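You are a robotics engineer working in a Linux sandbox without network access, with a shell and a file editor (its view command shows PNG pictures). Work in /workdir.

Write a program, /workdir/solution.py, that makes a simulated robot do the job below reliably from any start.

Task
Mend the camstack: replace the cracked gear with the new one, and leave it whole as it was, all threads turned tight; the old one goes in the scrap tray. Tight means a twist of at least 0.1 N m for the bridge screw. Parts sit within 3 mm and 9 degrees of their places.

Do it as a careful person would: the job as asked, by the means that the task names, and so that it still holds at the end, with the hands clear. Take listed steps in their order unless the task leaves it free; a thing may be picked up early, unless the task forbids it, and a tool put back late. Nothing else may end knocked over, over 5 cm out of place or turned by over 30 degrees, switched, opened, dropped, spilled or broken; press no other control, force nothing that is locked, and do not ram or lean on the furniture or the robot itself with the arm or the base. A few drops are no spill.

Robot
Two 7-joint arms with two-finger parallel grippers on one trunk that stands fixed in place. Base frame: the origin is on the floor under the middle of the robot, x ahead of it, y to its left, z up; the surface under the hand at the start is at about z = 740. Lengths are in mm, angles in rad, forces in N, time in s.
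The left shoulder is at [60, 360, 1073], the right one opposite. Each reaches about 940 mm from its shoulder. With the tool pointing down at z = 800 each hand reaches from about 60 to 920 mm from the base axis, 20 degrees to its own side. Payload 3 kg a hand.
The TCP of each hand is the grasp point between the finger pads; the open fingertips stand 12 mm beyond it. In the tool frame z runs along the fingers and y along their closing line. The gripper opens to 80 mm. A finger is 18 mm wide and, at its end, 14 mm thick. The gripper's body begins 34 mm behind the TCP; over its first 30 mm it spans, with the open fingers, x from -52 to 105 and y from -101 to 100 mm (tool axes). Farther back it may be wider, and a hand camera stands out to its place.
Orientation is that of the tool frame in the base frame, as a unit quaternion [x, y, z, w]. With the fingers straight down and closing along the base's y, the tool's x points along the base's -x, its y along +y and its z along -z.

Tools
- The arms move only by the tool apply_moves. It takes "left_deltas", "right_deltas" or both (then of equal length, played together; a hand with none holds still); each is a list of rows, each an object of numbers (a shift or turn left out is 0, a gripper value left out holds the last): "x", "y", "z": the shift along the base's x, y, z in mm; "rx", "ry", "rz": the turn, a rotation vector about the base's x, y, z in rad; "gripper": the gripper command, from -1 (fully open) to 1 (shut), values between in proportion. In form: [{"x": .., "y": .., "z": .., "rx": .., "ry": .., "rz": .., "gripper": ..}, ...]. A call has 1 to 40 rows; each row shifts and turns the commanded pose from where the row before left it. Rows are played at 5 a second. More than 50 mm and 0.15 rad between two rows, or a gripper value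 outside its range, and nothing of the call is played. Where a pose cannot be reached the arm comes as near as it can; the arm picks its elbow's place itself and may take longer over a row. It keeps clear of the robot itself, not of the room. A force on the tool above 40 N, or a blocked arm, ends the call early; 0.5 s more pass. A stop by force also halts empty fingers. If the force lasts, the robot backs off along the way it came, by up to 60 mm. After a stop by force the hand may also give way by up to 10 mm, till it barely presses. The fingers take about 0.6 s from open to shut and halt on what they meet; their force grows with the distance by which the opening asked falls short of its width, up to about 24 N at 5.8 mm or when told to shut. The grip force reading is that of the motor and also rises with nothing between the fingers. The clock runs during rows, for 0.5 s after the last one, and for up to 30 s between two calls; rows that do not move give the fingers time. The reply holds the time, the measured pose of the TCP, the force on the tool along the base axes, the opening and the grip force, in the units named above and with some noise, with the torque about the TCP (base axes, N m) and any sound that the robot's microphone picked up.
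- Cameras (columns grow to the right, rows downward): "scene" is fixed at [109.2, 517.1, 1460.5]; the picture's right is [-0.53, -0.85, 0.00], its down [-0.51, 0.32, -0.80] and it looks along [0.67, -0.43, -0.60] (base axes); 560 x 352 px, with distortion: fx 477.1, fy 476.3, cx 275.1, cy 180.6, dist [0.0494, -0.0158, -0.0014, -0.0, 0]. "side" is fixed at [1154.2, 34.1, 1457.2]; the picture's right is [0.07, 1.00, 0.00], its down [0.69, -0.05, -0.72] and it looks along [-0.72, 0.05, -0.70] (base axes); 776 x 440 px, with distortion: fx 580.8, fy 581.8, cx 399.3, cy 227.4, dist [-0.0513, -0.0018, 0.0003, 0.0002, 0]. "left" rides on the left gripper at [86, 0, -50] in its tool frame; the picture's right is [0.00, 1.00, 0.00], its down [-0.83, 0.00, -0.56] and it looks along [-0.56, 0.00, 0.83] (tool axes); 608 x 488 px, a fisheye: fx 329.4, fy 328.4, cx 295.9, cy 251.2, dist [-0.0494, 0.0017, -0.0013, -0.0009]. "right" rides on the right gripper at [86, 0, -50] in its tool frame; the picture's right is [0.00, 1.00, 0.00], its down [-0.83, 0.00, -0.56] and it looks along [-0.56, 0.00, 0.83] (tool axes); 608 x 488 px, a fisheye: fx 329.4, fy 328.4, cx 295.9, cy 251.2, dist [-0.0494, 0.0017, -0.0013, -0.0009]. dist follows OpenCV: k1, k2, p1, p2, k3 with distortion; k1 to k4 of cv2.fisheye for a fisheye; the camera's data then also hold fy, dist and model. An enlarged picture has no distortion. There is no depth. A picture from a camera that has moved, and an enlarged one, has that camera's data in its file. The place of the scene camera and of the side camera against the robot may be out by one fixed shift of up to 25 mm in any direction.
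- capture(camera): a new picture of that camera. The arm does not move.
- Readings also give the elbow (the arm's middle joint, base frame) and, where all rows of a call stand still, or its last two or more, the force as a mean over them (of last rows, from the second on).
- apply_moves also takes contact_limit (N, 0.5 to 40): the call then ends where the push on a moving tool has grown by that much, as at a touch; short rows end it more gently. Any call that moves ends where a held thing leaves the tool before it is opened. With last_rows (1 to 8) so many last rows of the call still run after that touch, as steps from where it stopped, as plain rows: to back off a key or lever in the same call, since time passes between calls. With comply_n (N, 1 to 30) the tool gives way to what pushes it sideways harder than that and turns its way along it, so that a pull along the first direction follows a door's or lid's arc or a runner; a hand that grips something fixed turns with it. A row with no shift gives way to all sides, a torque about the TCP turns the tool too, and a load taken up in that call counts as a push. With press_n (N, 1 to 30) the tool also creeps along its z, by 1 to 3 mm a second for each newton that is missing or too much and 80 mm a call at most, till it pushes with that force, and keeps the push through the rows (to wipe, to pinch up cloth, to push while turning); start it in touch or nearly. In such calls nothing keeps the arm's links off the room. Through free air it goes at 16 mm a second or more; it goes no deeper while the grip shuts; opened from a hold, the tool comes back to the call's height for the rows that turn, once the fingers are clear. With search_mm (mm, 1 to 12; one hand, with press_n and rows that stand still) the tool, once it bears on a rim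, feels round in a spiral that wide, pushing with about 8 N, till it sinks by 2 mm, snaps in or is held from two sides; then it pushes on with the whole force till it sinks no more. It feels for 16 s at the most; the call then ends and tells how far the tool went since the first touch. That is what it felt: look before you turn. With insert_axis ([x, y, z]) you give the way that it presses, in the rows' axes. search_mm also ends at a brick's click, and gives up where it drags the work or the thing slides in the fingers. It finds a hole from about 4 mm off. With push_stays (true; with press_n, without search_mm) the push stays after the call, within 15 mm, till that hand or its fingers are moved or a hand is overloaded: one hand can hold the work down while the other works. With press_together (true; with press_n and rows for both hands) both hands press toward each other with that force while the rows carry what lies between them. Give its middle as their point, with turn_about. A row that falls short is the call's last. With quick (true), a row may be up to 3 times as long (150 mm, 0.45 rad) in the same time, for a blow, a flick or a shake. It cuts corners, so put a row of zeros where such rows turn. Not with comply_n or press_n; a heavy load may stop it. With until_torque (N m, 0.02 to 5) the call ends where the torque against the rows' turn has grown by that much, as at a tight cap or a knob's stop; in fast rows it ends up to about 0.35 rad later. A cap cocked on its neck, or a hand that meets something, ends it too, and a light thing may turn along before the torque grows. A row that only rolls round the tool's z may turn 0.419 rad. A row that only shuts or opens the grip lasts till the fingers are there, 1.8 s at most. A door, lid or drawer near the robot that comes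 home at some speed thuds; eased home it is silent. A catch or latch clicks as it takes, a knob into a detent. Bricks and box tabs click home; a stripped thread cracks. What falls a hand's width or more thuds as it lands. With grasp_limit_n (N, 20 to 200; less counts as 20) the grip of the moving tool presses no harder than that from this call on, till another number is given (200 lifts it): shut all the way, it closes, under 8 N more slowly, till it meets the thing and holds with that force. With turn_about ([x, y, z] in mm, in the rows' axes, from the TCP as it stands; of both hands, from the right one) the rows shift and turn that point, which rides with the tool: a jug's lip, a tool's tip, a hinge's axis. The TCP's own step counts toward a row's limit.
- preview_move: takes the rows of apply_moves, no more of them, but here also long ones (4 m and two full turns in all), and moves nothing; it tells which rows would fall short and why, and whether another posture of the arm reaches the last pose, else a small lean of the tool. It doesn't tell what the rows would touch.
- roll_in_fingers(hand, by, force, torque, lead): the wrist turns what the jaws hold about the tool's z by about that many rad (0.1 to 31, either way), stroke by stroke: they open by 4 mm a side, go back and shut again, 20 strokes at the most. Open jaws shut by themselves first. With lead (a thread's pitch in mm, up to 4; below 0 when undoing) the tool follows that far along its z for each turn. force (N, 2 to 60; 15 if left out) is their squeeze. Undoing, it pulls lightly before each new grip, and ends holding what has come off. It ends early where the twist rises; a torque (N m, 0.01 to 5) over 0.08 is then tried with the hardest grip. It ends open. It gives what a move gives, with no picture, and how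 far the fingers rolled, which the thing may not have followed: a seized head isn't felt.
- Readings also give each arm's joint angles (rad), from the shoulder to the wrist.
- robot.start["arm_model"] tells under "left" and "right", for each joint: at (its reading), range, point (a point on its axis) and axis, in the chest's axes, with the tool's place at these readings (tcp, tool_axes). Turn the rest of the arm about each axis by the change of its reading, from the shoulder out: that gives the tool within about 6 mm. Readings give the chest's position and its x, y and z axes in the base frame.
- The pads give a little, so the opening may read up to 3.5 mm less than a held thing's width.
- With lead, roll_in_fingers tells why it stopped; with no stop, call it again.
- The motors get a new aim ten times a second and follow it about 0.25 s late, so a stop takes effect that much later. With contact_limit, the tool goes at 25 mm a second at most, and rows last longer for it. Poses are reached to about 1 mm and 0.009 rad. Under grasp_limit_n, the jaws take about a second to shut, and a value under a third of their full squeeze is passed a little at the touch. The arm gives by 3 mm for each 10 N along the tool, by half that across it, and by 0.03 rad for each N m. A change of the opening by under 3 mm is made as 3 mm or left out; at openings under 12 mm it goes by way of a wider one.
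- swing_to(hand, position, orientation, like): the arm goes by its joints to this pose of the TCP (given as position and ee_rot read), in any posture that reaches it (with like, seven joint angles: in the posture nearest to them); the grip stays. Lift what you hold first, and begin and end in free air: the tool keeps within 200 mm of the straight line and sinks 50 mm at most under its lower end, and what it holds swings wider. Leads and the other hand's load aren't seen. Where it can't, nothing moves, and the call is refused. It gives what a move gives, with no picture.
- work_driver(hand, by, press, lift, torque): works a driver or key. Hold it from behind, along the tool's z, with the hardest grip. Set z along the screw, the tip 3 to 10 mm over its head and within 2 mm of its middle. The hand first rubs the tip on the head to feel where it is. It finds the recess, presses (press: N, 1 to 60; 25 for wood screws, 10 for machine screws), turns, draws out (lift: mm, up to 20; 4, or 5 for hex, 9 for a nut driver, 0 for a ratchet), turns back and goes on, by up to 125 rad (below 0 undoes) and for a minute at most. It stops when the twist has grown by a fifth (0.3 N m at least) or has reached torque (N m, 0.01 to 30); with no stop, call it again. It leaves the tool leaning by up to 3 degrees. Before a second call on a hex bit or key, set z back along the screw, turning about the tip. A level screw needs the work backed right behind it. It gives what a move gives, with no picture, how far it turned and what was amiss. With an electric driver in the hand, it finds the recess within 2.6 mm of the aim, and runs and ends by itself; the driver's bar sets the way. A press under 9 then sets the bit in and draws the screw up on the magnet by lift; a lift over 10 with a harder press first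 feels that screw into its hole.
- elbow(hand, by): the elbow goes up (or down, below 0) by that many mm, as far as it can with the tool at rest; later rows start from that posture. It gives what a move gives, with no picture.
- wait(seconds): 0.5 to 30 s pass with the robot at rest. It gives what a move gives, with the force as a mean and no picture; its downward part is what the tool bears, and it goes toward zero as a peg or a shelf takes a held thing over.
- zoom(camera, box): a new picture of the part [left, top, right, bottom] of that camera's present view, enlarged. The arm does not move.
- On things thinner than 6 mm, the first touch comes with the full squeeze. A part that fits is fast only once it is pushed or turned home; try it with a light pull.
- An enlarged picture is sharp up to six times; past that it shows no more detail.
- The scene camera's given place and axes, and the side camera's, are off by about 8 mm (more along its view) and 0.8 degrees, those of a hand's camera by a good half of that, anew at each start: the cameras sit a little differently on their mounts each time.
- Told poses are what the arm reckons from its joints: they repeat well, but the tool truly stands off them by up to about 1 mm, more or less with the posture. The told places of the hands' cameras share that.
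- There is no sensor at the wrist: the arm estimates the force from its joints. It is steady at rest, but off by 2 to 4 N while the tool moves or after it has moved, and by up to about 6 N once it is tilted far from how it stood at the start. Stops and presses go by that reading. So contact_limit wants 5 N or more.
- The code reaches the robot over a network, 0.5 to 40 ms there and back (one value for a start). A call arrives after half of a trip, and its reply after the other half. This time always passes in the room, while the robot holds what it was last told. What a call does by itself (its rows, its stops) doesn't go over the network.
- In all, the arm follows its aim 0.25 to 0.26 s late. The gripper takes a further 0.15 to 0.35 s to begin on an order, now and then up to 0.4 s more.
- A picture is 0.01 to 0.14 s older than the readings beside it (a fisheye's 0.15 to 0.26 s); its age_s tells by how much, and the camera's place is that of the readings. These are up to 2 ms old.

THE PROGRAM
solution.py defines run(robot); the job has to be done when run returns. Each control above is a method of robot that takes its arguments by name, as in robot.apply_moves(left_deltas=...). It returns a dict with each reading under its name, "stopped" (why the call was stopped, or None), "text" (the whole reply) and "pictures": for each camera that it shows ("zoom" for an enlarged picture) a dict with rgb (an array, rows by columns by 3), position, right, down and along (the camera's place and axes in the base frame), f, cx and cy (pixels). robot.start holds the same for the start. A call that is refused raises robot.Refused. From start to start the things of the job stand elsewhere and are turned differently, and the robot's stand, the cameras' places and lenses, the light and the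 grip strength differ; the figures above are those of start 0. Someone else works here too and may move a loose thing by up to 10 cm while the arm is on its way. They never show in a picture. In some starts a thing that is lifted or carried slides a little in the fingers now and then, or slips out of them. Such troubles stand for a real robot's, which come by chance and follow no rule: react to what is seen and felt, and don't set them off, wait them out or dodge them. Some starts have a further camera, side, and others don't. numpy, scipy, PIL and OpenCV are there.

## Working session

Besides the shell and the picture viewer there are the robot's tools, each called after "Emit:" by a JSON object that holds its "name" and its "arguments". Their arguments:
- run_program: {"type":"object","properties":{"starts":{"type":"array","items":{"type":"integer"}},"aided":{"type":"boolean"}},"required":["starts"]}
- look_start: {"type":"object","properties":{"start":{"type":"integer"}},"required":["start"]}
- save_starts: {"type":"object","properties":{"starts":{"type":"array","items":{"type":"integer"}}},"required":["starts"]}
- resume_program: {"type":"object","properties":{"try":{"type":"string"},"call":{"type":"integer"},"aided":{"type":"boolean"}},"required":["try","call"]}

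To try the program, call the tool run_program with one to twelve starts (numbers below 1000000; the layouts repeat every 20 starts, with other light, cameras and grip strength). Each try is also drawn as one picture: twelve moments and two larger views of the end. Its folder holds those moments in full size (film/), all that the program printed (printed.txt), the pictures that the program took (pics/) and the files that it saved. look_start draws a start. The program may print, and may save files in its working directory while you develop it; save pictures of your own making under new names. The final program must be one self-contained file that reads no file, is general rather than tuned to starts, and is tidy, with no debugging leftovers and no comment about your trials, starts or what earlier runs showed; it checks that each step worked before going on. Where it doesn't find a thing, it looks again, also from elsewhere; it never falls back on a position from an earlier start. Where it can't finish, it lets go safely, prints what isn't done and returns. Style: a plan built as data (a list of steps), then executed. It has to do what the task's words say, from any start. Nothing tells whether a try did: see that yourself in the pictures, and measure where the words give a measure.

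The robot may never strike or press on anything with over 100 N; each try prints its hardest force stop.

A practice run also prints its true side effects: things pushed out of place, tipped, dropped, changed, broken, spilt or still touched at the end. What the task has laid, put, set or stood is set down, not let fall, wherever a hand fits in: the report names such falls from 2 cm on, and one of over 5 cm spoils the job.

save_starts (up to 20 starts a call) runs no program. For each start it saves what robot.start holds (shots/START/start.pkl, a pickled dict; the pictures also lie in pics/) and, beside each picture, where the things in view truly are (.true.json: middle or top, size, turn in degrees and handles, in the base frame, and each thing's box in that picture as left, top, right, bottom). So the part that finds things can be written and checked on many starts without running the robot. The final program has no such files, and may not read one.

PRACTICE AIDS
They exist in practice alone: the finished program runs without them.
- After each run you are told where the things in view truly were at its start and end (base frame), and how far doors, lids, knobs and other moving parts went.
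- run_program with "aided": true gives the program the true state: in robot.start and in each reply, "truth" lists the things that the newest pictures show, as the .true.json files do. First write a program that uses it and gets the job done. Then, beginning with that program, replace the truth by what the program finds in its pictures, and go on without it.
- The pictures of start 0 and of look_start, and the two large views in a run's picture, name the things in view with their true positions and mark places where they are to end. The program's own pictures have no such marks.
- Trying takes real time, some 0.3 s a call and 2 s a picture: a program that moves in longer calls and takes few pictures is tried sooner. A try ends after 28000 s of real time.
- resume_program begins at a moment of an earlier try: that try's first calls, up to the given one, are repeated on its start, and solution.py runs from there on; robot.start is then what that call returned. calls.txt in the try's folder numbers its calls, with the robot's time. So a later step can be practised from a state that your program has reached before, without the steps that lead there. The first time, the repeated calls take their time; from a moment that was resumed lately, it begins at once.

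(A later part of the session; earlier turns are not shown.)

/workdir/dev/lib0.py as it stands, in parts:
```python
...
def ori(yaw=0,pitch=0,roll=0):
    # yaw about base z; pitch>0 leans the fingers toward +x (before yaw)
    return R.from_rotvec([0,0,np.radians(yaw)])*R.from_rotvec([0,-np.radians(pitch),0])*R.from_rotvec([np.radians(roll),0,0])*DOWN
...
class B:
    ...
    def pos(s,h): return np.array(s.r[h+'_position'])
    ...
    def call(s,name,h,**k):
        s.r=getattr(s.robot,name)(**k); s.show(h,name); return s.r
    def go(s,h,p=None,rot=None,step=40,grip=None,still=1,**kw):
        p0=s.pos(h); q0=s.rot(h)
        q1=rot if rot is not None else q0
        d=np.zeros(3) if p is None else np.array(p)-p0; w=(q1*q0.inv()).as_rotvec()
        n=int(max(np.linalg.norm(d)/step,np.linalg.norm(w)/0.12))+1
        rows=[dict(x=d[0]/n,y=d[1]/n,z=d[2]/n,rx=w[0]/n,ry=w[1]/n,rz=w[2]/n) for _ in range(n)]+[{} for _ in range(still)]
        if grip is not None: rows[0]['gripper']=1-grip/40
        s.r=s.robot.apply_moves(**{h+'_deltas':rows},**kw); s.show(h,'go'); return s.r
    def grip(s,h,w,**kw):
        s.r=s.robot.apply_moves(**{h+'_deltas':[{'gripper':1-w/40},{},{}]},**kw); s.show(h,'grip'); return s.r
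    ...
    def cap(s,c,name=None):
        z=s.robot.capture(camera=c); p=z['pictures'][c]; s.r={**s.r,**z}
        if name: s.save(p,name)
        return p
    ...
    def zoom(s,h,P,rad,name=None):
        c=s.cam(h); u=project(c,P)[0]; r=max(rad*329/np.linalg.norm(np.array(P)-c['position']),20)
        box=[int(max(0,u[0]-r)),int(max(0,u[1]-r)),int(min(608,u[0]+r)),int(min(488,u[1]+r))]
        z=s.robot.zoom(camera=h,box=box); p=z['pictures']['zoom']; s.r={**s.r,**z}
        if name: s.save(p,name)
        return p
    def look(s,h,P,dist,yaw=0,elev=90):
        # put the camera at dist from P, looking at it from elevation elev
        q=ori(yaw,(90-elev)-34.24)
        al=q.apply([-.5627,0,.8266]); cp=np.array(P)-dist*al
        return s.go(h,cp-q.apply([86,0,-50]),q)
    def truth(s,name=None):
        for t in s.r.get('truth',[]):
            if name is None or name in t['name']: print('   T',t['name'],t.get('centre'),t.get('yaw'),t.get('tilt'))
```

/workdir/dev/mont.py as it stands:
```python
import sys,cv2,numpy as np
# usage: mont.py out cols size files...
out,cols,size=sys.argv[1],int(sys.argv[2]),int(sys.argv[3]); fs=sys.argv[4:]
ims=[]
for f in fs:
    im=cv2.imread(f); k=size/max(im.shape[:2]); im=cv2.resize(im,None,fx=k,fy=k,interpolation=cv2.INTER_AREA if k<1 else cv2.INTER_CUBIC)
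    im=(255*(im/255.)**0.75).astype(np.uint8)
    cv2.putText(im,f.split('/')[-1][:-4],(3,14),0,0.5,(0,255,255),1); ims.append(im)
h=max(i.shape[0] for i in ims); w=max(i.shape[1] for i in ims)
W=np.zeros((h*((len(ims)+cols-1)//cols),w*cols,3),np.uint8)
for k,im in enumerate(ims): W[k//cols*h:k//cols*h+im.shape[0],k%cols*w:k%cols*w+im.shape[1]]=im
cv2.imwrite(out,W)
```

View /workdir/v/a.png

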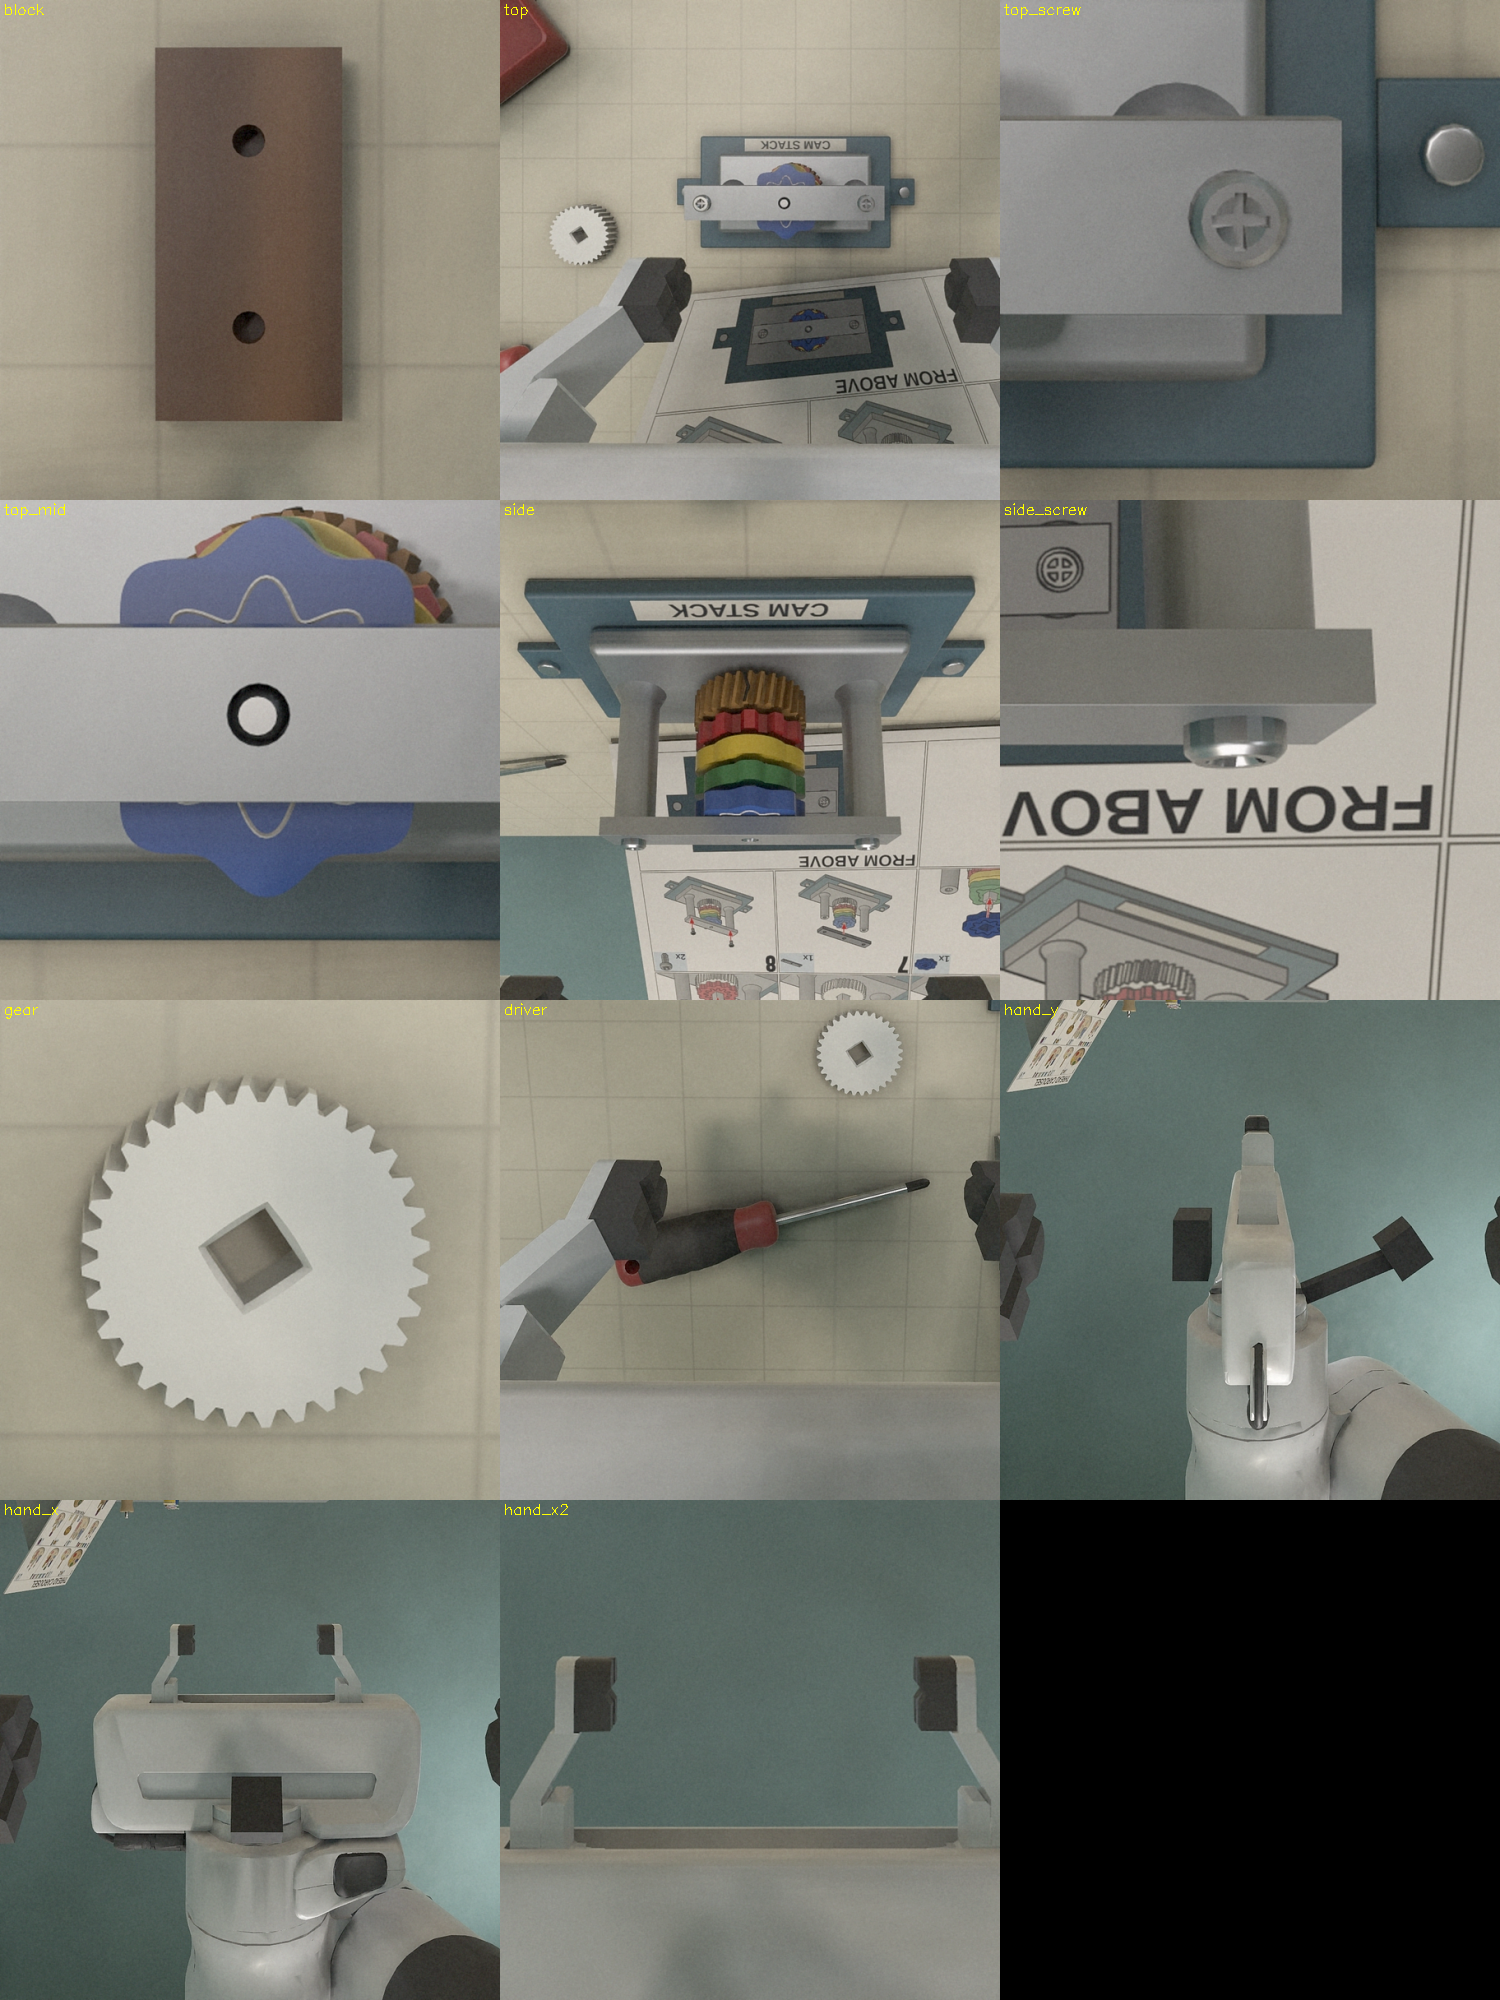

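```bash
cd /workdir; cat > dev/p.py <<'E'
def run(robot):
    b=B(robot)
    b.look('right',[680,152,835],200,80,12)
    b.go('left',[680,152,900],ori(0),grip=20)
    b.go('left',[680,152,850],ori(0))
    b.go('left',[680,152,850],ori(0))
    b.zoom('left',[680,152,835],25,'a0')
    b.go('left',[680,152,840],ori(0),step=1,contact_limit=6)
    b.call('wait','left',seconds=0.5)
    b.zoom('left',[680,152,835],25,'a1')
    b.go('left',b.pos('left')+[0,0,1.0],ori(0))
    b.zoom('right',[680,152,835],25,'r0')
    b.call('roll_in_fingers','left',hand='left',by=-6,force=60,lead=-1.0)
    b.zoom('left',[680,152,835],25,'a2'); b.zoom('right',[680,152,835],25,'r1'); b.truth('screw')
    b.call('roll_in_fingers','left',hand='left',by=-6,force=60,lead=-1.0,torque=0.6)
    b.zoom('left',[680,152,835],25,'a3'); b.zoom('right',[680,152,835],25,'r2'); b.truth('screw')
E
sed -i "s/b.look('right',\[680,152,835\],200,80,12)/b.go('right',[520,-60,950],ori(50,30)); b.look('right',[680,152,835],300,60,12)/" dev/p.py
cat dev/lib0.py dev/p.py > solution.py
```

```text
(no output)
```

Emit:
{"name": "run_program", "arguments": {"starts": [0], "aided": true}}

```text
start 0: the program ran to its end; ended at 86 s after 17 calls; force stops 0; side effects: none; picture: runs/005_start0/film.png
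truly, at the start (base frame, mm): new gear middle [717.0, -88.0, 747.0], turned 34.0 degrees; red zigzag cam middle [680.0, 100.0, 783.0], turned -90.0 degrees; yellow scallop cam middle [680.0, 100.0, 794.0], turned -90.0 degrees; green blind hem cam middle [680.0, 100.0, 805.0], turned -90.0 degrees; blue wave cam middle [680.0, 100.0, 816.0], turned -90.0 degrees; bearing bridge middle [680.0, 100.0, 827.0], turned -90.0 degrees; bridge screw middle [680.0, 152.0, 826.0], turned -90.0 degrees; bridge screw middle [680.0, 48.0, 826.0], turned -90.0 degrees; cracked gear middle [680.0, 100.0, 771.0], turned -90.0 degrees; scrap top [545.0, -176.0, 744.0], turned -53.0 degrees; scrap tray middle [545.0, -176.0, 754.0], turned -53.0 degrees; leaflet middle [847.0, 221.0, 873.0], turned -84.0 degrees; screw block middle [670.0, 420.0, 745.0], turned 0.0 degrees; cross screwdriver middle [827.0, -139.0, 755.0], turned 104.0 degrees
truly, at the end (base frame, mm): new gear middle [717.0, -88.0, 747.0], turned 34.0 degrees; red zigzag cam middle [680.0, 100.0, 783.0], turned -90.0 degrees; yellow scallop cam middle [680.0, 100.0, 794.0], turned -90.0 degrees; green blind hem cam middle [680.0, 100.0, 805.0], turned -90.0 degrees; blue wave cam middle [680.0, 100.0, 816.0], turned -90.0 degrees; bearing bridge middle [680.0, 100.0, 827.0], turned -90.0 degrees; bridge screw middle [680.0, 152.0, 828.0], turned -146.0 degrees; bridge screw middle [680.0, 48.0, 826.0], turned -90.0 degrees; cracked gear middle [680.0, 100.0, 771.0], turned -90.0 degrees; scrap top [545.0, -176.0, 744.0], turned -53.0 degrees; leaflet middle [847.0, 221.0, 873.0], turned -84.0 degrees; scrap tray middle [545.0, -176.0, 754.0], turned -53.0 degrees; screw block middle [670.0, 420.0, 745.0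], turned 0.0 degrees; cross screwdriver middle [827.0, -139.0, 755.0], turned 104.0 degrees
go t 2.6 right [520.5, -60.3, 949.9] [-0.408, 0.875, 0.11, 0.234] F [-0.6, 0.6, 1.6] T [0.01, 0.04, -0.15] w 80.0 gf 0.0  
go t 3.9 right [581.5, -18.0, 921.4] [-0.463, 0.804, 0.184, 0.324] F [-0.2, 0.0, -0.2] T [0.09, 0.07, -0.05] w 80.0 gf 0.0  
go t 6.0 left [679.4, 151.8, 899.0] [0.0, 1.0, -0.001, 0.0] F [-0.3, -0.9, 0.0] T [0.03, 0.02, -0.1] w 20.1 gf 0.1  
go t 7.2 left [680.4, 152.7, 850.5] [0.0, 1.0, -0.001, 0.001] F [0.5, -0.3, -0.2] T [0.1, -0.03, 0.08] w 20.1 gf 0.1  
go t 8.1 left [680.0, 151.6, 850.4] [0.0, 1.0, 0.001, -0.003] F [0.4, -0.5, -0.4] T [0.09, 0.07, 0.03] w 20.1 gf 0.0  
go t 10.6 left [680.2, 151.6, 843.4] [-0.001, 1.0, 0.002, 0.001] F [-1.1, 0.9, 1.7] T [-0.08, -0.06, 0.0] w 20.1 gf 0.1 STOP stopped in row 10 (left hand): the force on the tool changed by as much as was asked; the commanded pose now lies on the row's line, as far along as the tool got
   | stopped in row 10 (left hand): the force on the tool changed by as much as was asked; the commanded pose now lies on the row's line, as far along as the tool got
wait t 11.7 left [680.2, 151.6, 843.4] [-0.001, 1.0, 0.002, 0.001] F [-0.9, 0.8, 1.4] T [-0.07, -0.07, 0.01] w 20.1 gf 0.1  
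go t 12.7 left [680.2, 151.5, 844.4] [-0.001, 1.0, 0.002, 0.001] F [-0.4, 0.4, -0.4] T [0.07, -0.08, -0.01] w 20.1 gf 0.0  
roll_in_fingers t 49.4 left [680.0, 152.1, 845.2] [0.142, 0.99, -0.003, -0.001] F [0.7, -0.9, -0.3] T [-0.02, -0.1, -0.02] w 17.1 gf 0.1  
   | fingers rolled: -6.004
   | strokes: 4
   T bridge screw [680.0, 152.0, 827.0] -132.0 0
   T bridge screw [680.0, 48.0, 826.0] -90.0 0
   T screw block [670.0, 420.0, 745.0] 0.0 0
   T cross screwdriver [827.0, -139.0, 755.0] 104.0 0
roll_in_fingers t 85.9 left [679.4, 152.7, 846.2] [0.275, 0.961, -0.005, 0.001] F [-0.4, 0.2, -1.0] T [-0.15, -0.11, 0.03] w 17.1 gf 0.0  
   | fingers rolled: -6.004
   | strokes: 4
   T bridge screw [680.0, 152.0, 828.0] -146.0 0
   T bridge screw [680.0, 48.0, 826.0] -90.0 0
   T screw block [670.0, 420.0, 745.0] 0.0 0
   T cross screwdriver [827.0, -139.0, 755.0] 104.0 0
```

```bash
cd /workdir; d=runs/005_start0; python3 dev/mont.py v/a.png 4 400 $d/{a0,a1,a2,a3,r0,r1,r2}.png; grep -v '^ *T ' $d/printed.txt | tail -3
```

```text
roll_in_fingers t 85.9 left [679.4, 152.7, 846.2] [0.275, 0.961, -0.005, 0.001] F [-0.4, 0.2, -1.0] T [-0.15, -0.11, 0.03] w 17.1 gf 0.0  
   | fingers rolled: -6.004
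   | strokes: 4
```

View /workdir/v/a.png

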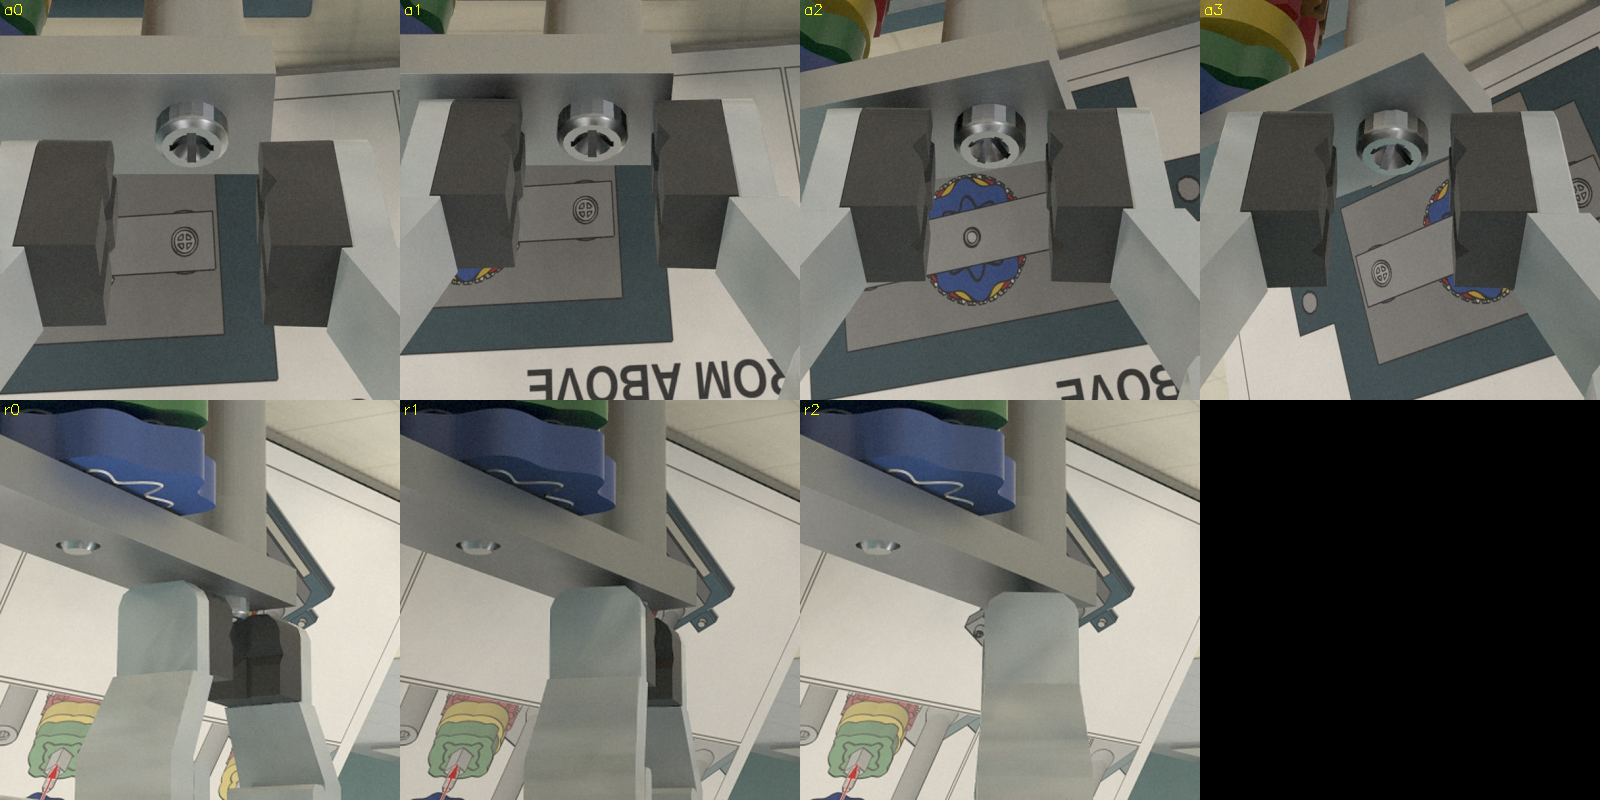

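```bash
cd /workdir; cat > dev/p.py <<'E'
def run(robot):
    b=B(robot)
    b.go('right',[520,-100,980],ori(50,30))
    b.call('roll_in_fingers','left',hand='left',by=-31,force=20,lead=-1.0)
    b.zoom('left',[680,152,838],25,'a0'); b.truth('bridge s')
    if b.r['left_grip_width']>13:
        b.call('roll_in_fingers','left',hand='left',by=-31,force=20,lead=-1.0)
        b.zoom('left',[680,152,838],25,'a1'); b.truth('bridge s')
    b.go('left',b.pos('left')+[0,0,25],step=5)
    b.zoom('left',b.pos('left')-[0,0,15],25,'a2'); b.truth('bridge s')
    b.go('left',b.pos('left')+[0,0,25],ori(0))
    for i in range(4): b.call('apply_moves','left',left_deltas=[{}])
    for i in range(6): b.call('apply_moves','left',left_deltas=[{'x':0.5}])
    for i in range(3): b.call('apply_moves','left',left_deltas=[{'x':10}]);b.call('apply_moves','left',left_deltas=[{'x':-10}])
    for i in range(3): b.call('apply_moves','left',left_deltas=[{'y':10},{},{}]);b.call('apply_moves','left',left_deltas=[{'y':-10},{},{}])
E
cat dev/lib0.py dev/p.py > solution.py; tail -3 runs/005_start0/calls.txt
```

```text
15 85.9 s roll_in_fingers
16 85.9 s zoom
17 86.0 s zoom
```

Emit:
{"name": "resume_program", "arguments": {"try": "005_start0", "call": 15, "aided": true}}

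```text
start 0: the program ran to its end; ended at 191 s after 30 calls; force stops 0; side effects: cs screw0 is still touched; picture: runs/006_start0/film.png
truly, at the start (base frame, mm): new gear middle [717.0, -88.0, 747.0], turned 34.0 degrees; red zigzag cam middle [680.0, 100.0, 783.0], turned -90.0 degrees; yellow scallop cam middle [680.0, 100.0, 794.0], turned -90.0 degrees; green blind hem cam middle [680.0, 100.0, 805.0], turned -90.0 degrees; blue wave cam middle [680.0, 100.0, 816.0], turned -90.0 degrees; bearing bridge middle [680.0, 100.0, 827.0], turned -90.0 degrees; bridge screw middle [680.0, 152.0, 826.0], turned -90.0 degrees; bridge screw middle [680.0, 48.0, 826.0], turned -90.0 degrees; cracked gear middle [680.0, 100.0, 771.0], turned -90.0 degrees; scrap top [545.0, -176.0, 744.0], turned -53.0 degrees; scrap tray middle [545.0, -176.0, 754.0], turned -53.0 degrees; leaflet middle [847.0, 221.0, 873.0], turned -84.0 degrees; screw block middle [670.0, 420.0, 745.0], turned 0.0 degrees; cross screwdriver middle [827.0, -139.0, 755.0], turned 104.0 degrees
truly, at the end (base frame, mm): new gear middle [717.0, -88.0, 747.0], turned 34.0 degrees; red zigzag cam middle [680.0, 100.0, 783.0], turned -90.0 degrees; yellow scallop cam middle [680.0, 100.0, 794.0], turned -90.0 degrees; green blind hem cam middle [680.0, 100.0, 805.0], turned -90.0 degrees; blue wave cam middle [680.0, 100.0, 816.0], turned -90.0 degrees; bearing bridge middle [680.0, 100.0, 827.0], turned -90.0 degrees; bridge screw middle [682.0, 152.0, 887.0], turned 66.0 degrees; bridge screw middle [680.0, 48.0, 826.0], turned -90.0 degrees; cracked gear middle [680.0, 100.0, 771.0], turned -90.0 degrees; scrap top [545.0, -176.0, 744.0], turned -53.0 degrees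; leaflet middle [847.0, 221.0, 873.0], turned -84.0 degrees; scrap tray middle [545.0, -176.0, 754.0], turned -53.0 degrees; screw block middle [670.0, 420.0, 745.0], turned 0.0 degrees; cross screwdriver middle [827.0, -139.0, 755.0], turned 104.0 degrees
.03, 0.05] w 9.3 gf 20.1  
apply_moves t 175.4 left [679.6, 152.3, 905.6] [-0.005, 1.0, 0.0, -0.002] F [1.5, -1.4, -0.2] T [0.11, 0.04, 0.05] w 9.3 gf 20.4  
apply_moves t 176.1 left [679.6, 152.3, 905.6] [-0.005, 1.0, 0.0, -0.002] F [1.5, -1.4, -0.2] T [0.12, 0.03, 0.05] w 9.3 gf 20.0  
apply_moves t 176.8 left [680.1, 153.1, 905.7] [-0.005, 1.0, 0.0, -0.002] F [1.1, -1.1, 0.1] T [0.04, -0.08, 0.07] w 9.3 gf 20.0  
apply_moves t 177.6 left [681.1, 152.4, 905.7] [0.0, 1.0, 0.0, -0.002] F [-0.5, -0.7, 0.3] T [0.04, -0.1, 0.0] w 9.3 gf 20.1  
apply_moves t 178.3 left [681.0, 152.5, 905.5] [-0.001, 1.0, 0.0, -0.002] F [-0.6, -0.6, 0.2] T [0.04, -0.12, 0.0] w 9.3 gf 20.7  
apply_moves t 179.0 left [682.0, 152.9, 905.8] [-0.001, 1.0, 0.0, -0.002] F [-0.6, -0.9, -0.2] T [0.07, -0.09, 0.01] w 9.3 gf 20.0  
apply_moves t 179.7 left [681.9, 152.5, 906.0] [-0.001, 1.0, 0.0, -0.002] F [0.1, -0.8, 0.4] T [0.1, -0.06, 0.02] w 9.3 gf 20.0  
apply_moves t 180.5 left [692.4, 152.9, 906.1] [-0.001, 1.0, 0.0, -0.002] F [0.0, -0.3, 0.1] T [0.09, 0.0, 0.08] w 9.3 gf 20.0  
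apply_moves t 181.2 left [682.4, 152.9, 905.2] [0.0, 1.0, 0.0, -0.002] F [0.3, -1.3, 0.8] T [0.11, -0.1, 0.03] w 9.3 gf 20.0  
apply_moves t 181.9 left [692.1, 152.5, 906.2] [-0.001, 1.0, 0.0, -0.002] F [-0.1, -0.1, -0.2] T [-0.07, -0.11, 0.02] w 9.3 gf 20.5  
apply_moves t 182.7 left [682.0, 152.3, 905.7] [0.0, 1.0, 0.0, -0.002] F [1.7, 0.0, 0.5] T [0.03, 0.14, -0.14] w 9.3 gf 19.5  
apply_moves t 183.4 left [692.1, 152.8, 905.4] [-0.001, 1.0, 0.0, -0.002] F [0.9, -0.4, 1.3] T [0.05, 0.03, -0.03] w 9.3 gf 20.3  
apply_moves t 184.1 left [682.5, 152.7, 905.3] [0.0, 1.0, 0.0, -0.002] F [-0.7, -0.3, -1.0] T [0.01, -0.21, 0.0] w 9.3 gf 20.9  
apply_moves t 185.2 left [682.7, 162.6, 905.7] [0.0, 1.0, 0.0, -0.002] F [0.6, -0.4, 1.0] T [0.06, -0.05, -0.02] w 9.3 gf 19.7  
apply_moves t 186.3 left [682.1, 153.1, 905.9] [-0.001, 1.0, 0.0, -0.002] F [0.6, -0.8, 0.1] T [0.04, 0.17, -0.05] w 9.3 gf 19.9  
apply_moves t 187.5 left [682.4, 162.7, 905.7] [-0.001, 1.0, 0.0, -0.002] F [0.3, -0.8, 1.6] T [0.02, -0.12, 0.01] w 9.3 gf 20.5  
apply_moves t 188.6 left [682.1, 152.8, 905.6] [-0.001, 1.0, 0.0, -0.002] F [1.2, -0.2, 0.4] T [-0.06, -0.05, 0.08] w 9.3 gf 20.2  
apply_moves t 189.7 left [682.4, 162.8, 905.9] [0.0, 1.0, 0.0, -0.002] F [0.4, 0.1, 1.3] T [-0.09, -0.06, -0.04] w 9.3 gf 19.9  
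apply_moves t 190.9 left [682.2, 152.4, 905.8] [-0.001, 1.0, 0.0, -0.002] F [0.6, 0.1, 0.8] T [0.04, 0.09, -0.03] w 9.3 gf 20.5
```

```bash
cd /workdir; d=runs/006_start0; head -16 $d/printed.txt; ls $d; python3 dev/mont.py v/a.png 4 400 $d/a?.png
```

```text
go t 87.2 right [520.1, -100.1, 979.7] [-0.408, 0.875, 0.108, 0.236] F [-2.4, -0.1, 0.8] T [0.05, -0.03, -0.03] w 80.0 gf 0.0  
roll_in_fingers t 149.7 left [679.9, 152.0, 849.4] [0.811, -0.585, 0.005, 0.005] F [-0.1, -0.3, 0.8] T [0.11, -0.12, 0.01] w 16.4 gf 0.0  
   | fingers rolled: -15.01
   | strokes: 6
   T bridge screw [680.0, 152.0, 831.0] -6.0 0
   T bridge screw [680.0, 48.0, 826.0] -90.0 0
roll_in_fingers t 166.5 left [679.6, 152.4, 854.9] [0.811, -0.585, 0.006, 0.005] F [-1.3, -0.8, 0.7] T [0.11, -0.2, 0.01] w 9.3 gf 19.5 STOP it has come off its thread and is still held
   | fingers rolled: -3.142
   | strokes: 2
   | stopped: it has come off its thread and is still held
   T bridge screw [679.0, 152.0, 836.0] 174.0 1
   T bridge screw [680.0, 48.0, 826.0] -90.0 0
go t 168.5 left [679.3, 153.0, 879.8] [0.811, -0.585, 0.006, 0.005] F [-0.8, -0.1, 0.2] T [-0.04, -0.17, -0.1] w 9.3 gf 20.0  
   T bridge screw [680.0, 153.0, 861.0] 174.0 1
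   T bridge screw [680.0, 48.0, 826.0] -90.0 0
go t 172.5 left [679.5, 152.3, 905.5] [-0.005, 1.0, 0.0, -0.002] F [1.4, -1.5, -0.2] T [0.13, 0.03, 0.05] w 9.3 gf 20.1  
a0.pkl
a0.png
a1.pkl
a1.png
a2.pkl
a2.png
calls.txt
film
film.png
pics
printed.txt
solution.py
```

View /workdir/v/a.png

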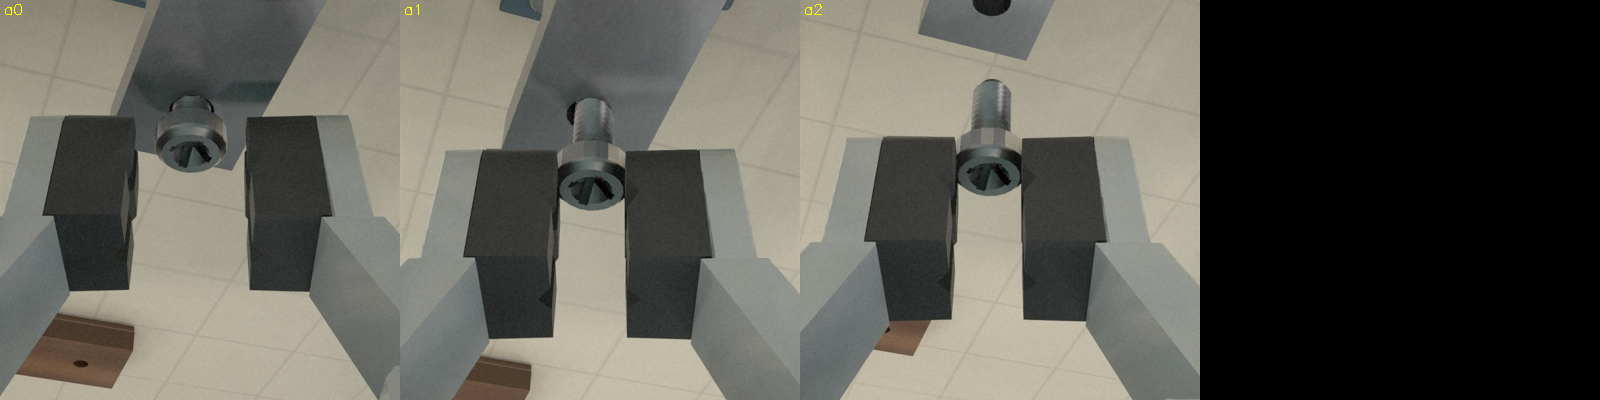

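```bash
cd /workdir; cat > dev/p.py <<'E'
def run(robot):
    b=B(robot)
    h='left'
    def hole(P):
        b.go(h,[P[0],P[1],900],ori(0))
        b.go(h,[P[0],P[1],785],ori(0)); b.go(h,[P[0],P[1],780],ori(0))
        b.zoom(h,b.pos(h)-[0,0,20],25,'h%d'%P[0])
        b.go(h,[P[0],P[1],760],ori(0),step=2,contact_limit=5); b.truth('bridge s')
        b.grip(h,22); b.go(h,[P[0],P[1],800],ori(0)); b.zoom(h,[P[0],P[1],755],25,'hh%d'%P[0]); b.truth('bridge s')
        b.go(h,[P[0],P[1],900],ori(0))
    hole([650,420])
    b.go(h,[680,48,900],ori(0)); b.go(h,[680,48,850],ori(0)); b.go(h,[680,48,844.2],ori(0))
    for i in range(4):
        b.call('roll_in_fingers',h,hand=h,by=-31,force=60 if i==0 else 25,lead=-1.0); b.truth('bridge s')
        if b.r['left_grip_width']<13: break
    b.go(h,b.pos(h)+[0,0,25],step=5)
    hole([690,420])
    b.go(h,[680,100,900],ori(-90),grip=40); b.go(h,[680,100,836],ori(-90))
    b.grip(h,0,grasp_limit_n=40)
    b.zoom(h,[680,100,827],70,'br0')
    b.go(h,[680,100,860],step=4); b.zoom(h,[680,100,840],70,'br1');b.truth('bearing')
    b.go(h,[560,420,860]); b.go(h,[560,420,760]); b.go(h,[560,420,750],step=2,contact_limit=6); b.grip(h,40); b.go(h,[560,420,880]); b.cap(h); b.truth('bearing')
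    b.look(h,[680,100,822],160,0,85); b.zoom(h,[680,100,822],40,'c_top'); b.zoom(h,[680,152,822],15,'post')
    b.look(h,[680,100,822],160,0,25); b.zoom(h,[680,100,810],40,'c_side')
E
cat dev/lib0.py dev/p.py > solution.py; grep -n . runs/006_start0/calls.txt | sed -n 14,26p
```

```text
14:14 49.5 s zoom
15:15 85.9 s roll_in_fingers
16:16 87.2 s apply_moves
17:17 149.7 s roll_in_fingers
18:18 149.7 s zoom
19:19 166.5 s roll_in_fingers
20:20 166.5 s zoom
21:21 168.5 s apply_moves
22:22 168.5 s zoom
23:23 172.5 s apply_moves
24:24 173.2 s apply_moves
25:25 173.9 s apply_moves
26:26 174.7 s apply_moves
```

Emit:
{"name": "resume_program", "arguments": {"try": "006_start0", "call": 23, "aided": true}}

```text
start 0: the program ran to its end; ended at 297 s after 40 calls; force stops 0; side effects: none; picture: runs/007_start0/film.png
truly, at the start (base frame, mm): new gear middle [717.0, -88.0, 747.0], turned 34.0 degrees; red zigzag cam middle [680.0, 100.0, 783.0], turned -90.0 degrees; yellow scallop cam middle [680.0, 100.0, 794.0], turned -90.0 degrees; green blind hem cam middle [680.0, 100.0, 805.0], turned -90.0 degrees; blue wave cam middle [680.0, 100.0, 816.0], turned -90.0 degrees; bearing bridge middle [680.0, 100.0, 827.0], turned -90.0 degrees; bridge screw middle [680.0, 152.0, 826.0], turned -90.0 degrees; bridge screw middle [680.0, 48.0, 826.0], turned -90.0 degrees; cracked gear middle [680.0, 100.0, 771.0], turned -90.0 degrees; scrap top [545.0, -176.0, 744.0], turned -53.0 degrees; scrap tray middle [545.0, -176.0, 754.0], turned -53.0 degrees; leaflet middle [847.0, 221.0, 873.0], turned -84.0 degrees; screw block middle [670.0, 420.0, 745.0], turned 0.0 degrees; cross screwdriver middle [827.0, -139.0, 755.0], turned 104.0 degrees
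truly, at the end (base frame, mm): new gear middle [717.0, -88.0, 747.0], turned 34.0 degrees; red zigzag cam middle [680.0, 100.0, 783.0], turned -90.0 degrees; yellow scallop cam middle [680.0, 100.0, 794.0], turned -90.0 degrees; green blind hem cam middle [680.0, 100.0, 805.0], turned -90.0 degrees; blue wave cam middle [680.0, 100.0, 816.0], turned -90.0 degrees; bearing bridge middle [680.0, 100.0, 827.0], turned -90.0 degrees; bridge screw middle [651.0, 417.0, 751.0], turned 65.0 degrees; bridge screw middle [680.0, 48.0, 826.0], turned -78.0 degrees; cracked gear middle [680.0, 100.0, 771.0], turned -90.0 degrees; scrap top [545.0, -176.0, 744.0], turned -53.0 degrees; scrap tray middle [545.0, -176.0, 754.0], turned -53.0 degrees; leaflet middle [847.0, 221.0, 873.0], turned -84.0 degrees; cross screwdriver middle [827.0, -139.0, 755.0], turned 104.0 degrees; screw block middle [671.0, 415.0, 745.0], turned -3.0 degrees
rce on the tool changed by as much as was asked; the commanded pose now lies on the row's line, as far along as the tool got
   T bridge screw [651.0, 420.0, 752.0] 66.0 0
   T bridge screw [680.0, 48.0, 826.0] -78.0 0
grip t 270.5 left [690.5, 419.0, 763.2] [0.001, 1.0, 0.002, -0.001] F [1.5, -0.9, 0.8] T [0.01, 0.06, -0.06] w 22.0 gf 0.1  
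go t 271.4 left [690.1, 420.1, 799.8] [0.001, 1.0, -0.001, 0.001] F [-0.8, -0.5, 0.5] T [0.03, -0.21, -0.06] w 22.0 gf 0.1  
   T bridge screw [651.0, 417.0, 751.0] 65.0 0
   T bridge screw [680.0, 48.0, 826.0] -78.0 0
go t 272.8 left [690.1, 420.0, 900.4] [0.001, 1.0, -0.001, 0.002] F [0.6, 0.7, 0.8] T [-0.17, -0.04, -0.17] w 22.0 gf 0.0  
go t 276.3 left [679.7, 99.2, 899.9] [0.704, 0.71, 0.004, -0.004] F [-0.3, -0.1, -0.8] T [-0.07, 0.11, -0.11] w 40.0 gf 0.0  
go t 277.5 left [680.1, 100.0, 836.4] [0.707, 0.707, 0.0, 0.002] F [-0.6, 0.7, 0.9] T [-0.09, -0.17, -0.16] w 40.0 gf 0.0  
grip t 279.0 left [679.7, 100.0, 836.5] [0.71, 0.704, 0.001, 0.002] F [-1.2, -0.1, -0.6] T [-0.1, -0.11, -0.05] w 21.7 gf 23.8  
go t 280.6 left [680.0, 100.2, 858.2] [0.71, 0.704, 0.001, 0.003] F [0.5, -1.1, 0.7] T [-0.03, 0.04, -0.06] w 0.0 gf 18.6 STOP stopped in row 6 (left hand): the held thing left the tool; the commanded pose is now the measured one
   | stopped in row 6 (left hand): the held thing left the tool; the commanded pose is now the measured one
   T bearing bridge [680.0, 100.0, 827.0] -90.0 0
go t 283.2 left [559.9, 420.1, 860.2] [0.71, 0.704, 0.001, 0.003] F [-1.4, -0.9, 1.2] T [-0.01, -0.11, -0.12] w 0.0 gf 19.1  
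go t 284.6 left [559.9, 419.7, 759.5] [0.71, 0.704, 0.0, 0.002] F [-0.8, 0.4, 0.9] T [-0.04, -0.11, -0.05] w 0.0 gf 18.4  
go t 286.3 left [560.0, 420.1, 752.2] [0.71, 0.704, 0.001, 0.002] F [-0.8, -1.0, 5.8] T [0.13, 0.08, 0.04] w 0.0 gf 18.8  
grip t 288.2 left [560.0, 420.2, 752.4] [0.71, 0.704, 0.0, 0.002] F [1.1, -0.5, 1.2] T [0.12, -0.02, 0.04] w 40.0 gf 0.0  
go t 289.8 left [560.2, 420.1, 878.5] [0.71, 0.704, 0.0, 0.002] F [1.0, -0.1, 0.3] T [-0.01, 0.06, -0.25] w 40.0 gf 0.1  
   T bearing bridge [680.0, 100.0, 827.0] -90.0 0
go t 293.6 left [714.2, 105.1, 893.7] [0.015, 0.968, 0.0, -0.249] F [-0.6, 0.0, 0.1] T [-0.02, -0.2, 0.02] w 40.0 gf 0.1  
   | left hand out of reach, approached as far as the arm can: row 14 (row 14: the arm is stretched; short by 7.0 mm and 0.035 rad)
go t 296.5 left [633.7, 99.5, 891.9] [-0.002, 0.965, 0.0, 0.264] F [-0.7, -1.2, 1.8] T [0.05, -0.04, -0.04] w 40.0 gf 0.0
```

```bash
cd /workdir; d=runs/007_start0; head -32 $d/printed.txt | cut -c1-220; python3 dev/mont.py v/a.png 4 400 $d/{h650,hh650,br0,post}.png
```

```text
go t 174.7 left [650.1, 420.2, 899.9] [0.002, 1.0, 0.0, 0.001] F [0.3, -0.4, 0.6] T [0.11, -0.16, 0.01] w 9.3 gf 19.9  
go t 176.0 left [650.0, 419.5, 784.6] [0.002, 1.0, 0.0, 0.001] F [-0.4, 1.2, 1.2] T [-0.09, -0.06, -0.06] w 9.3 gf 20.6  
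go t 176.9 left [650.1, 419.8, 780.8] [-0.002, 1.0, 0.0, 0.001] F [0.5, -0.2, 0.0] T [-0.03, -0.13, 0.11] w 9.3 gf 20.6  
go t 179.3 left [650.4, 420.0, 769.8] [-0.002, 1.0, 0.0, 0.0] F [-0.1, -1.2, 0.6] T [0.02, -0.12, -0.02] w 9.3 gf 20.5 STOP stopped in row 9 (left hand): the force on the tool changed by as much as was asked; the command
   | stopped in row 9 (left hand): the force on the tool changed by as much as was asked; the commanded pose now lies on the row's line, as far along as the tool got
   T bridge screw [650.0, 420.0, 751.0] 66.0 2
   T bridge screw [680.0, 48.0, 826.0] -90.0 0
grip t 180.6 left [650.4, 420.0, 769.8] [-0.002, 1.0, 0.0, 0.001] F [-0.1, -1.2, 0.5] T [0.02, -0.12, -0.03] w 22.3 gf 0.0  
go t 181.5 left [650.0, 420.1, 799.8] [0.002, 1.0, -0.002, -0.004] F [0.9, -0.5, 1.4] T [0.05, 0.02, -0.04] w 22.3 gf 0.0  
   T bridge screw [650.0, 420.0, 751.0] 66.0 0
   T bridge screw [680.0, 48.0, 826.0] -90.0 0
go t 182.9 left [649.2, 420.6, 900.4] [0.002, 1.0, 0.003, 0.001] F [-0.6, 0.6, 1.2] T [-0.11, -0.12, -0.09] w 22.3 gf 0.1  
go t 185.8 left [680.8, 46.7, 899.6] [-0.001, 1.0, -0.002, 0.0] F [-0.3, 0.0, -0.1] T [-0.1, 0.09, 0.0] w 22.3 gf 0.0  
go t 186.9 left [679.6, 48.6, 850.9] [-0.001, 1.0, -0.002, 0.0] F [-0.6, 1.0, 0.7] T [-0.17, -0.13, 0.01] w 22.3 gf 0.1  
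go t 187.8 left [679.9, 47.9, 843.7] [-0.001, 1.0, 0.002, 0.003] F [0.4, -0.5, 0.6] T [0.09, -0.11, -0.01] w 22.3 gf 0.1  
roll_in_fingers t 258.8 left [680.8, 47.5, 849.0] [0.026, 1.0, 0.006, -0.004] F [-0.3, -0.8, 0.6] T [0.16, -0.17, 0.05] w 0.0 gf 18.5 STOP the grip shut on nothing
   | fingers rolled: -13.299
   | strokes: 6
   | stopped: the grip shut on nothing
   T bridge screw [650.0, 420.0, 751.0] 66.0 0
   T bridge screw [680.0, 48.0, 826.0] -78.0 0
go t 260.8 left [680.6, 47.4, 874.0] [0.026, 1.0, 0.006, -0.004] F [-0.5, -0.3, -0.1] T [-0.01, -0.16, -0.11] w 0.0 gf 18.4  
go t 263.6 left [689.6, 420.4, 899.6] [0.003, 1.0, 0.001, 0.003] F [-0.7, 0.5, -0.6] T [-0.18, -0.14, -0.04] w 0.0 gf 18.6  
go t 265.0 left [690.2, 420.1, 785.1] [-0.002, 1.0, -0.003, 0.0] F [-1.0, 0.1, -0.4] T [-0.01, -0.12, -0.07] w 0.0 gf 17.9  
go t 265.9 left [690.0, 420.7, 780.6] [-0.002, 1.0, 0.0, -0.003] F [0.6, 0.3, 0.8] T [0.06, -0.01, -0.16] w 0.0 gf 19.1  
go t 268.9 left [690.5, 419.0, 763.2] [0.001, 1.0, 0.002, -0.001] F [1.6, -0.9, 0.8] T [0.02, 0.05, -0.06] w 0.0 gf 19.0 STOP stopped in row 12 (left hand): the force on the tool changed by as much as was asked; the comm
   | stopped in row 12 (left hand): the force on the tool changed by as much as was asked; the commanded pose now lies on the row's line, as far along as the tool got
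   T bridge screw [651.0, 420.0, 752.0] 66.0 0
   T bridge screw [680.0, 48.0, 826.0] -78.0 0
grip t 270.5 left [690.5, 419.0, 763.2] [0.001, 1.0, 0.002, -0.001] F [1.5, -0.9, 0.8] T [0.01, 0.06, -0.06] w 22.0 gf 0.1  
go t 271.4 left [690.1, 420.1, 799.8] [0.001, 1.0, -0.001, 0.001] F [-0.8, -0.5, 0.5] T [0.03, -0.21, -0.06] w 22.0 gf 0.1  
   T bridge screw [651.0, 417.0, 751.0] 65.0 0
```

View /workdir/v/a.png

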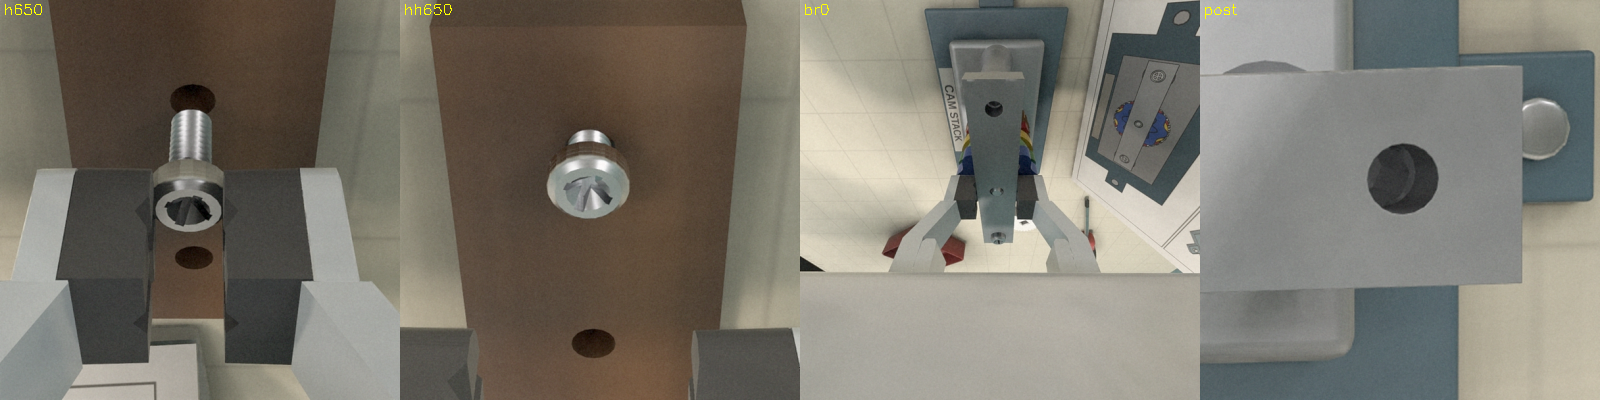

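```bash
cd /workdir; cat > dev/p.py <<'E'
def run(robot):
    b=B(robot)
    h='left'
    T=[t for t in robot.start['truth'] if t['name']=='bridge screw']
    def yaws():
        b.cap(h); print('   YAW',[(t['centre'][1],t['yaw']) for t in b.r['truth'] if t['name']=='bridge screw'])
    show=b.show; b.show=lambda *a:None
    for t in T:
        x,y,_=t['centre']
        b.go(h,[x,y,900],ori(-30),grip=20); b.go(h,[x,y,850],ori(-30)); b.go(h,[x,y,840],step=1,contact_limit=5)
        z=b.pos(h)[2]; print('z',z)
        for k in range(2):
            b.go(h,[x,y,z+0.8],ori(-30)); b.grip(h,0); show(h,'shut')
            for j in range(3):
                b.r=robot.apply_moves(left_deltas=[{'rz':0.05}]*7); show(h,'turn')
            b.grip(h,20); yaws()
        b.go(h,[x,y,870])
E
cat dev/lib0.py dev/p.py > solution.py
```

```text
(no output)
```

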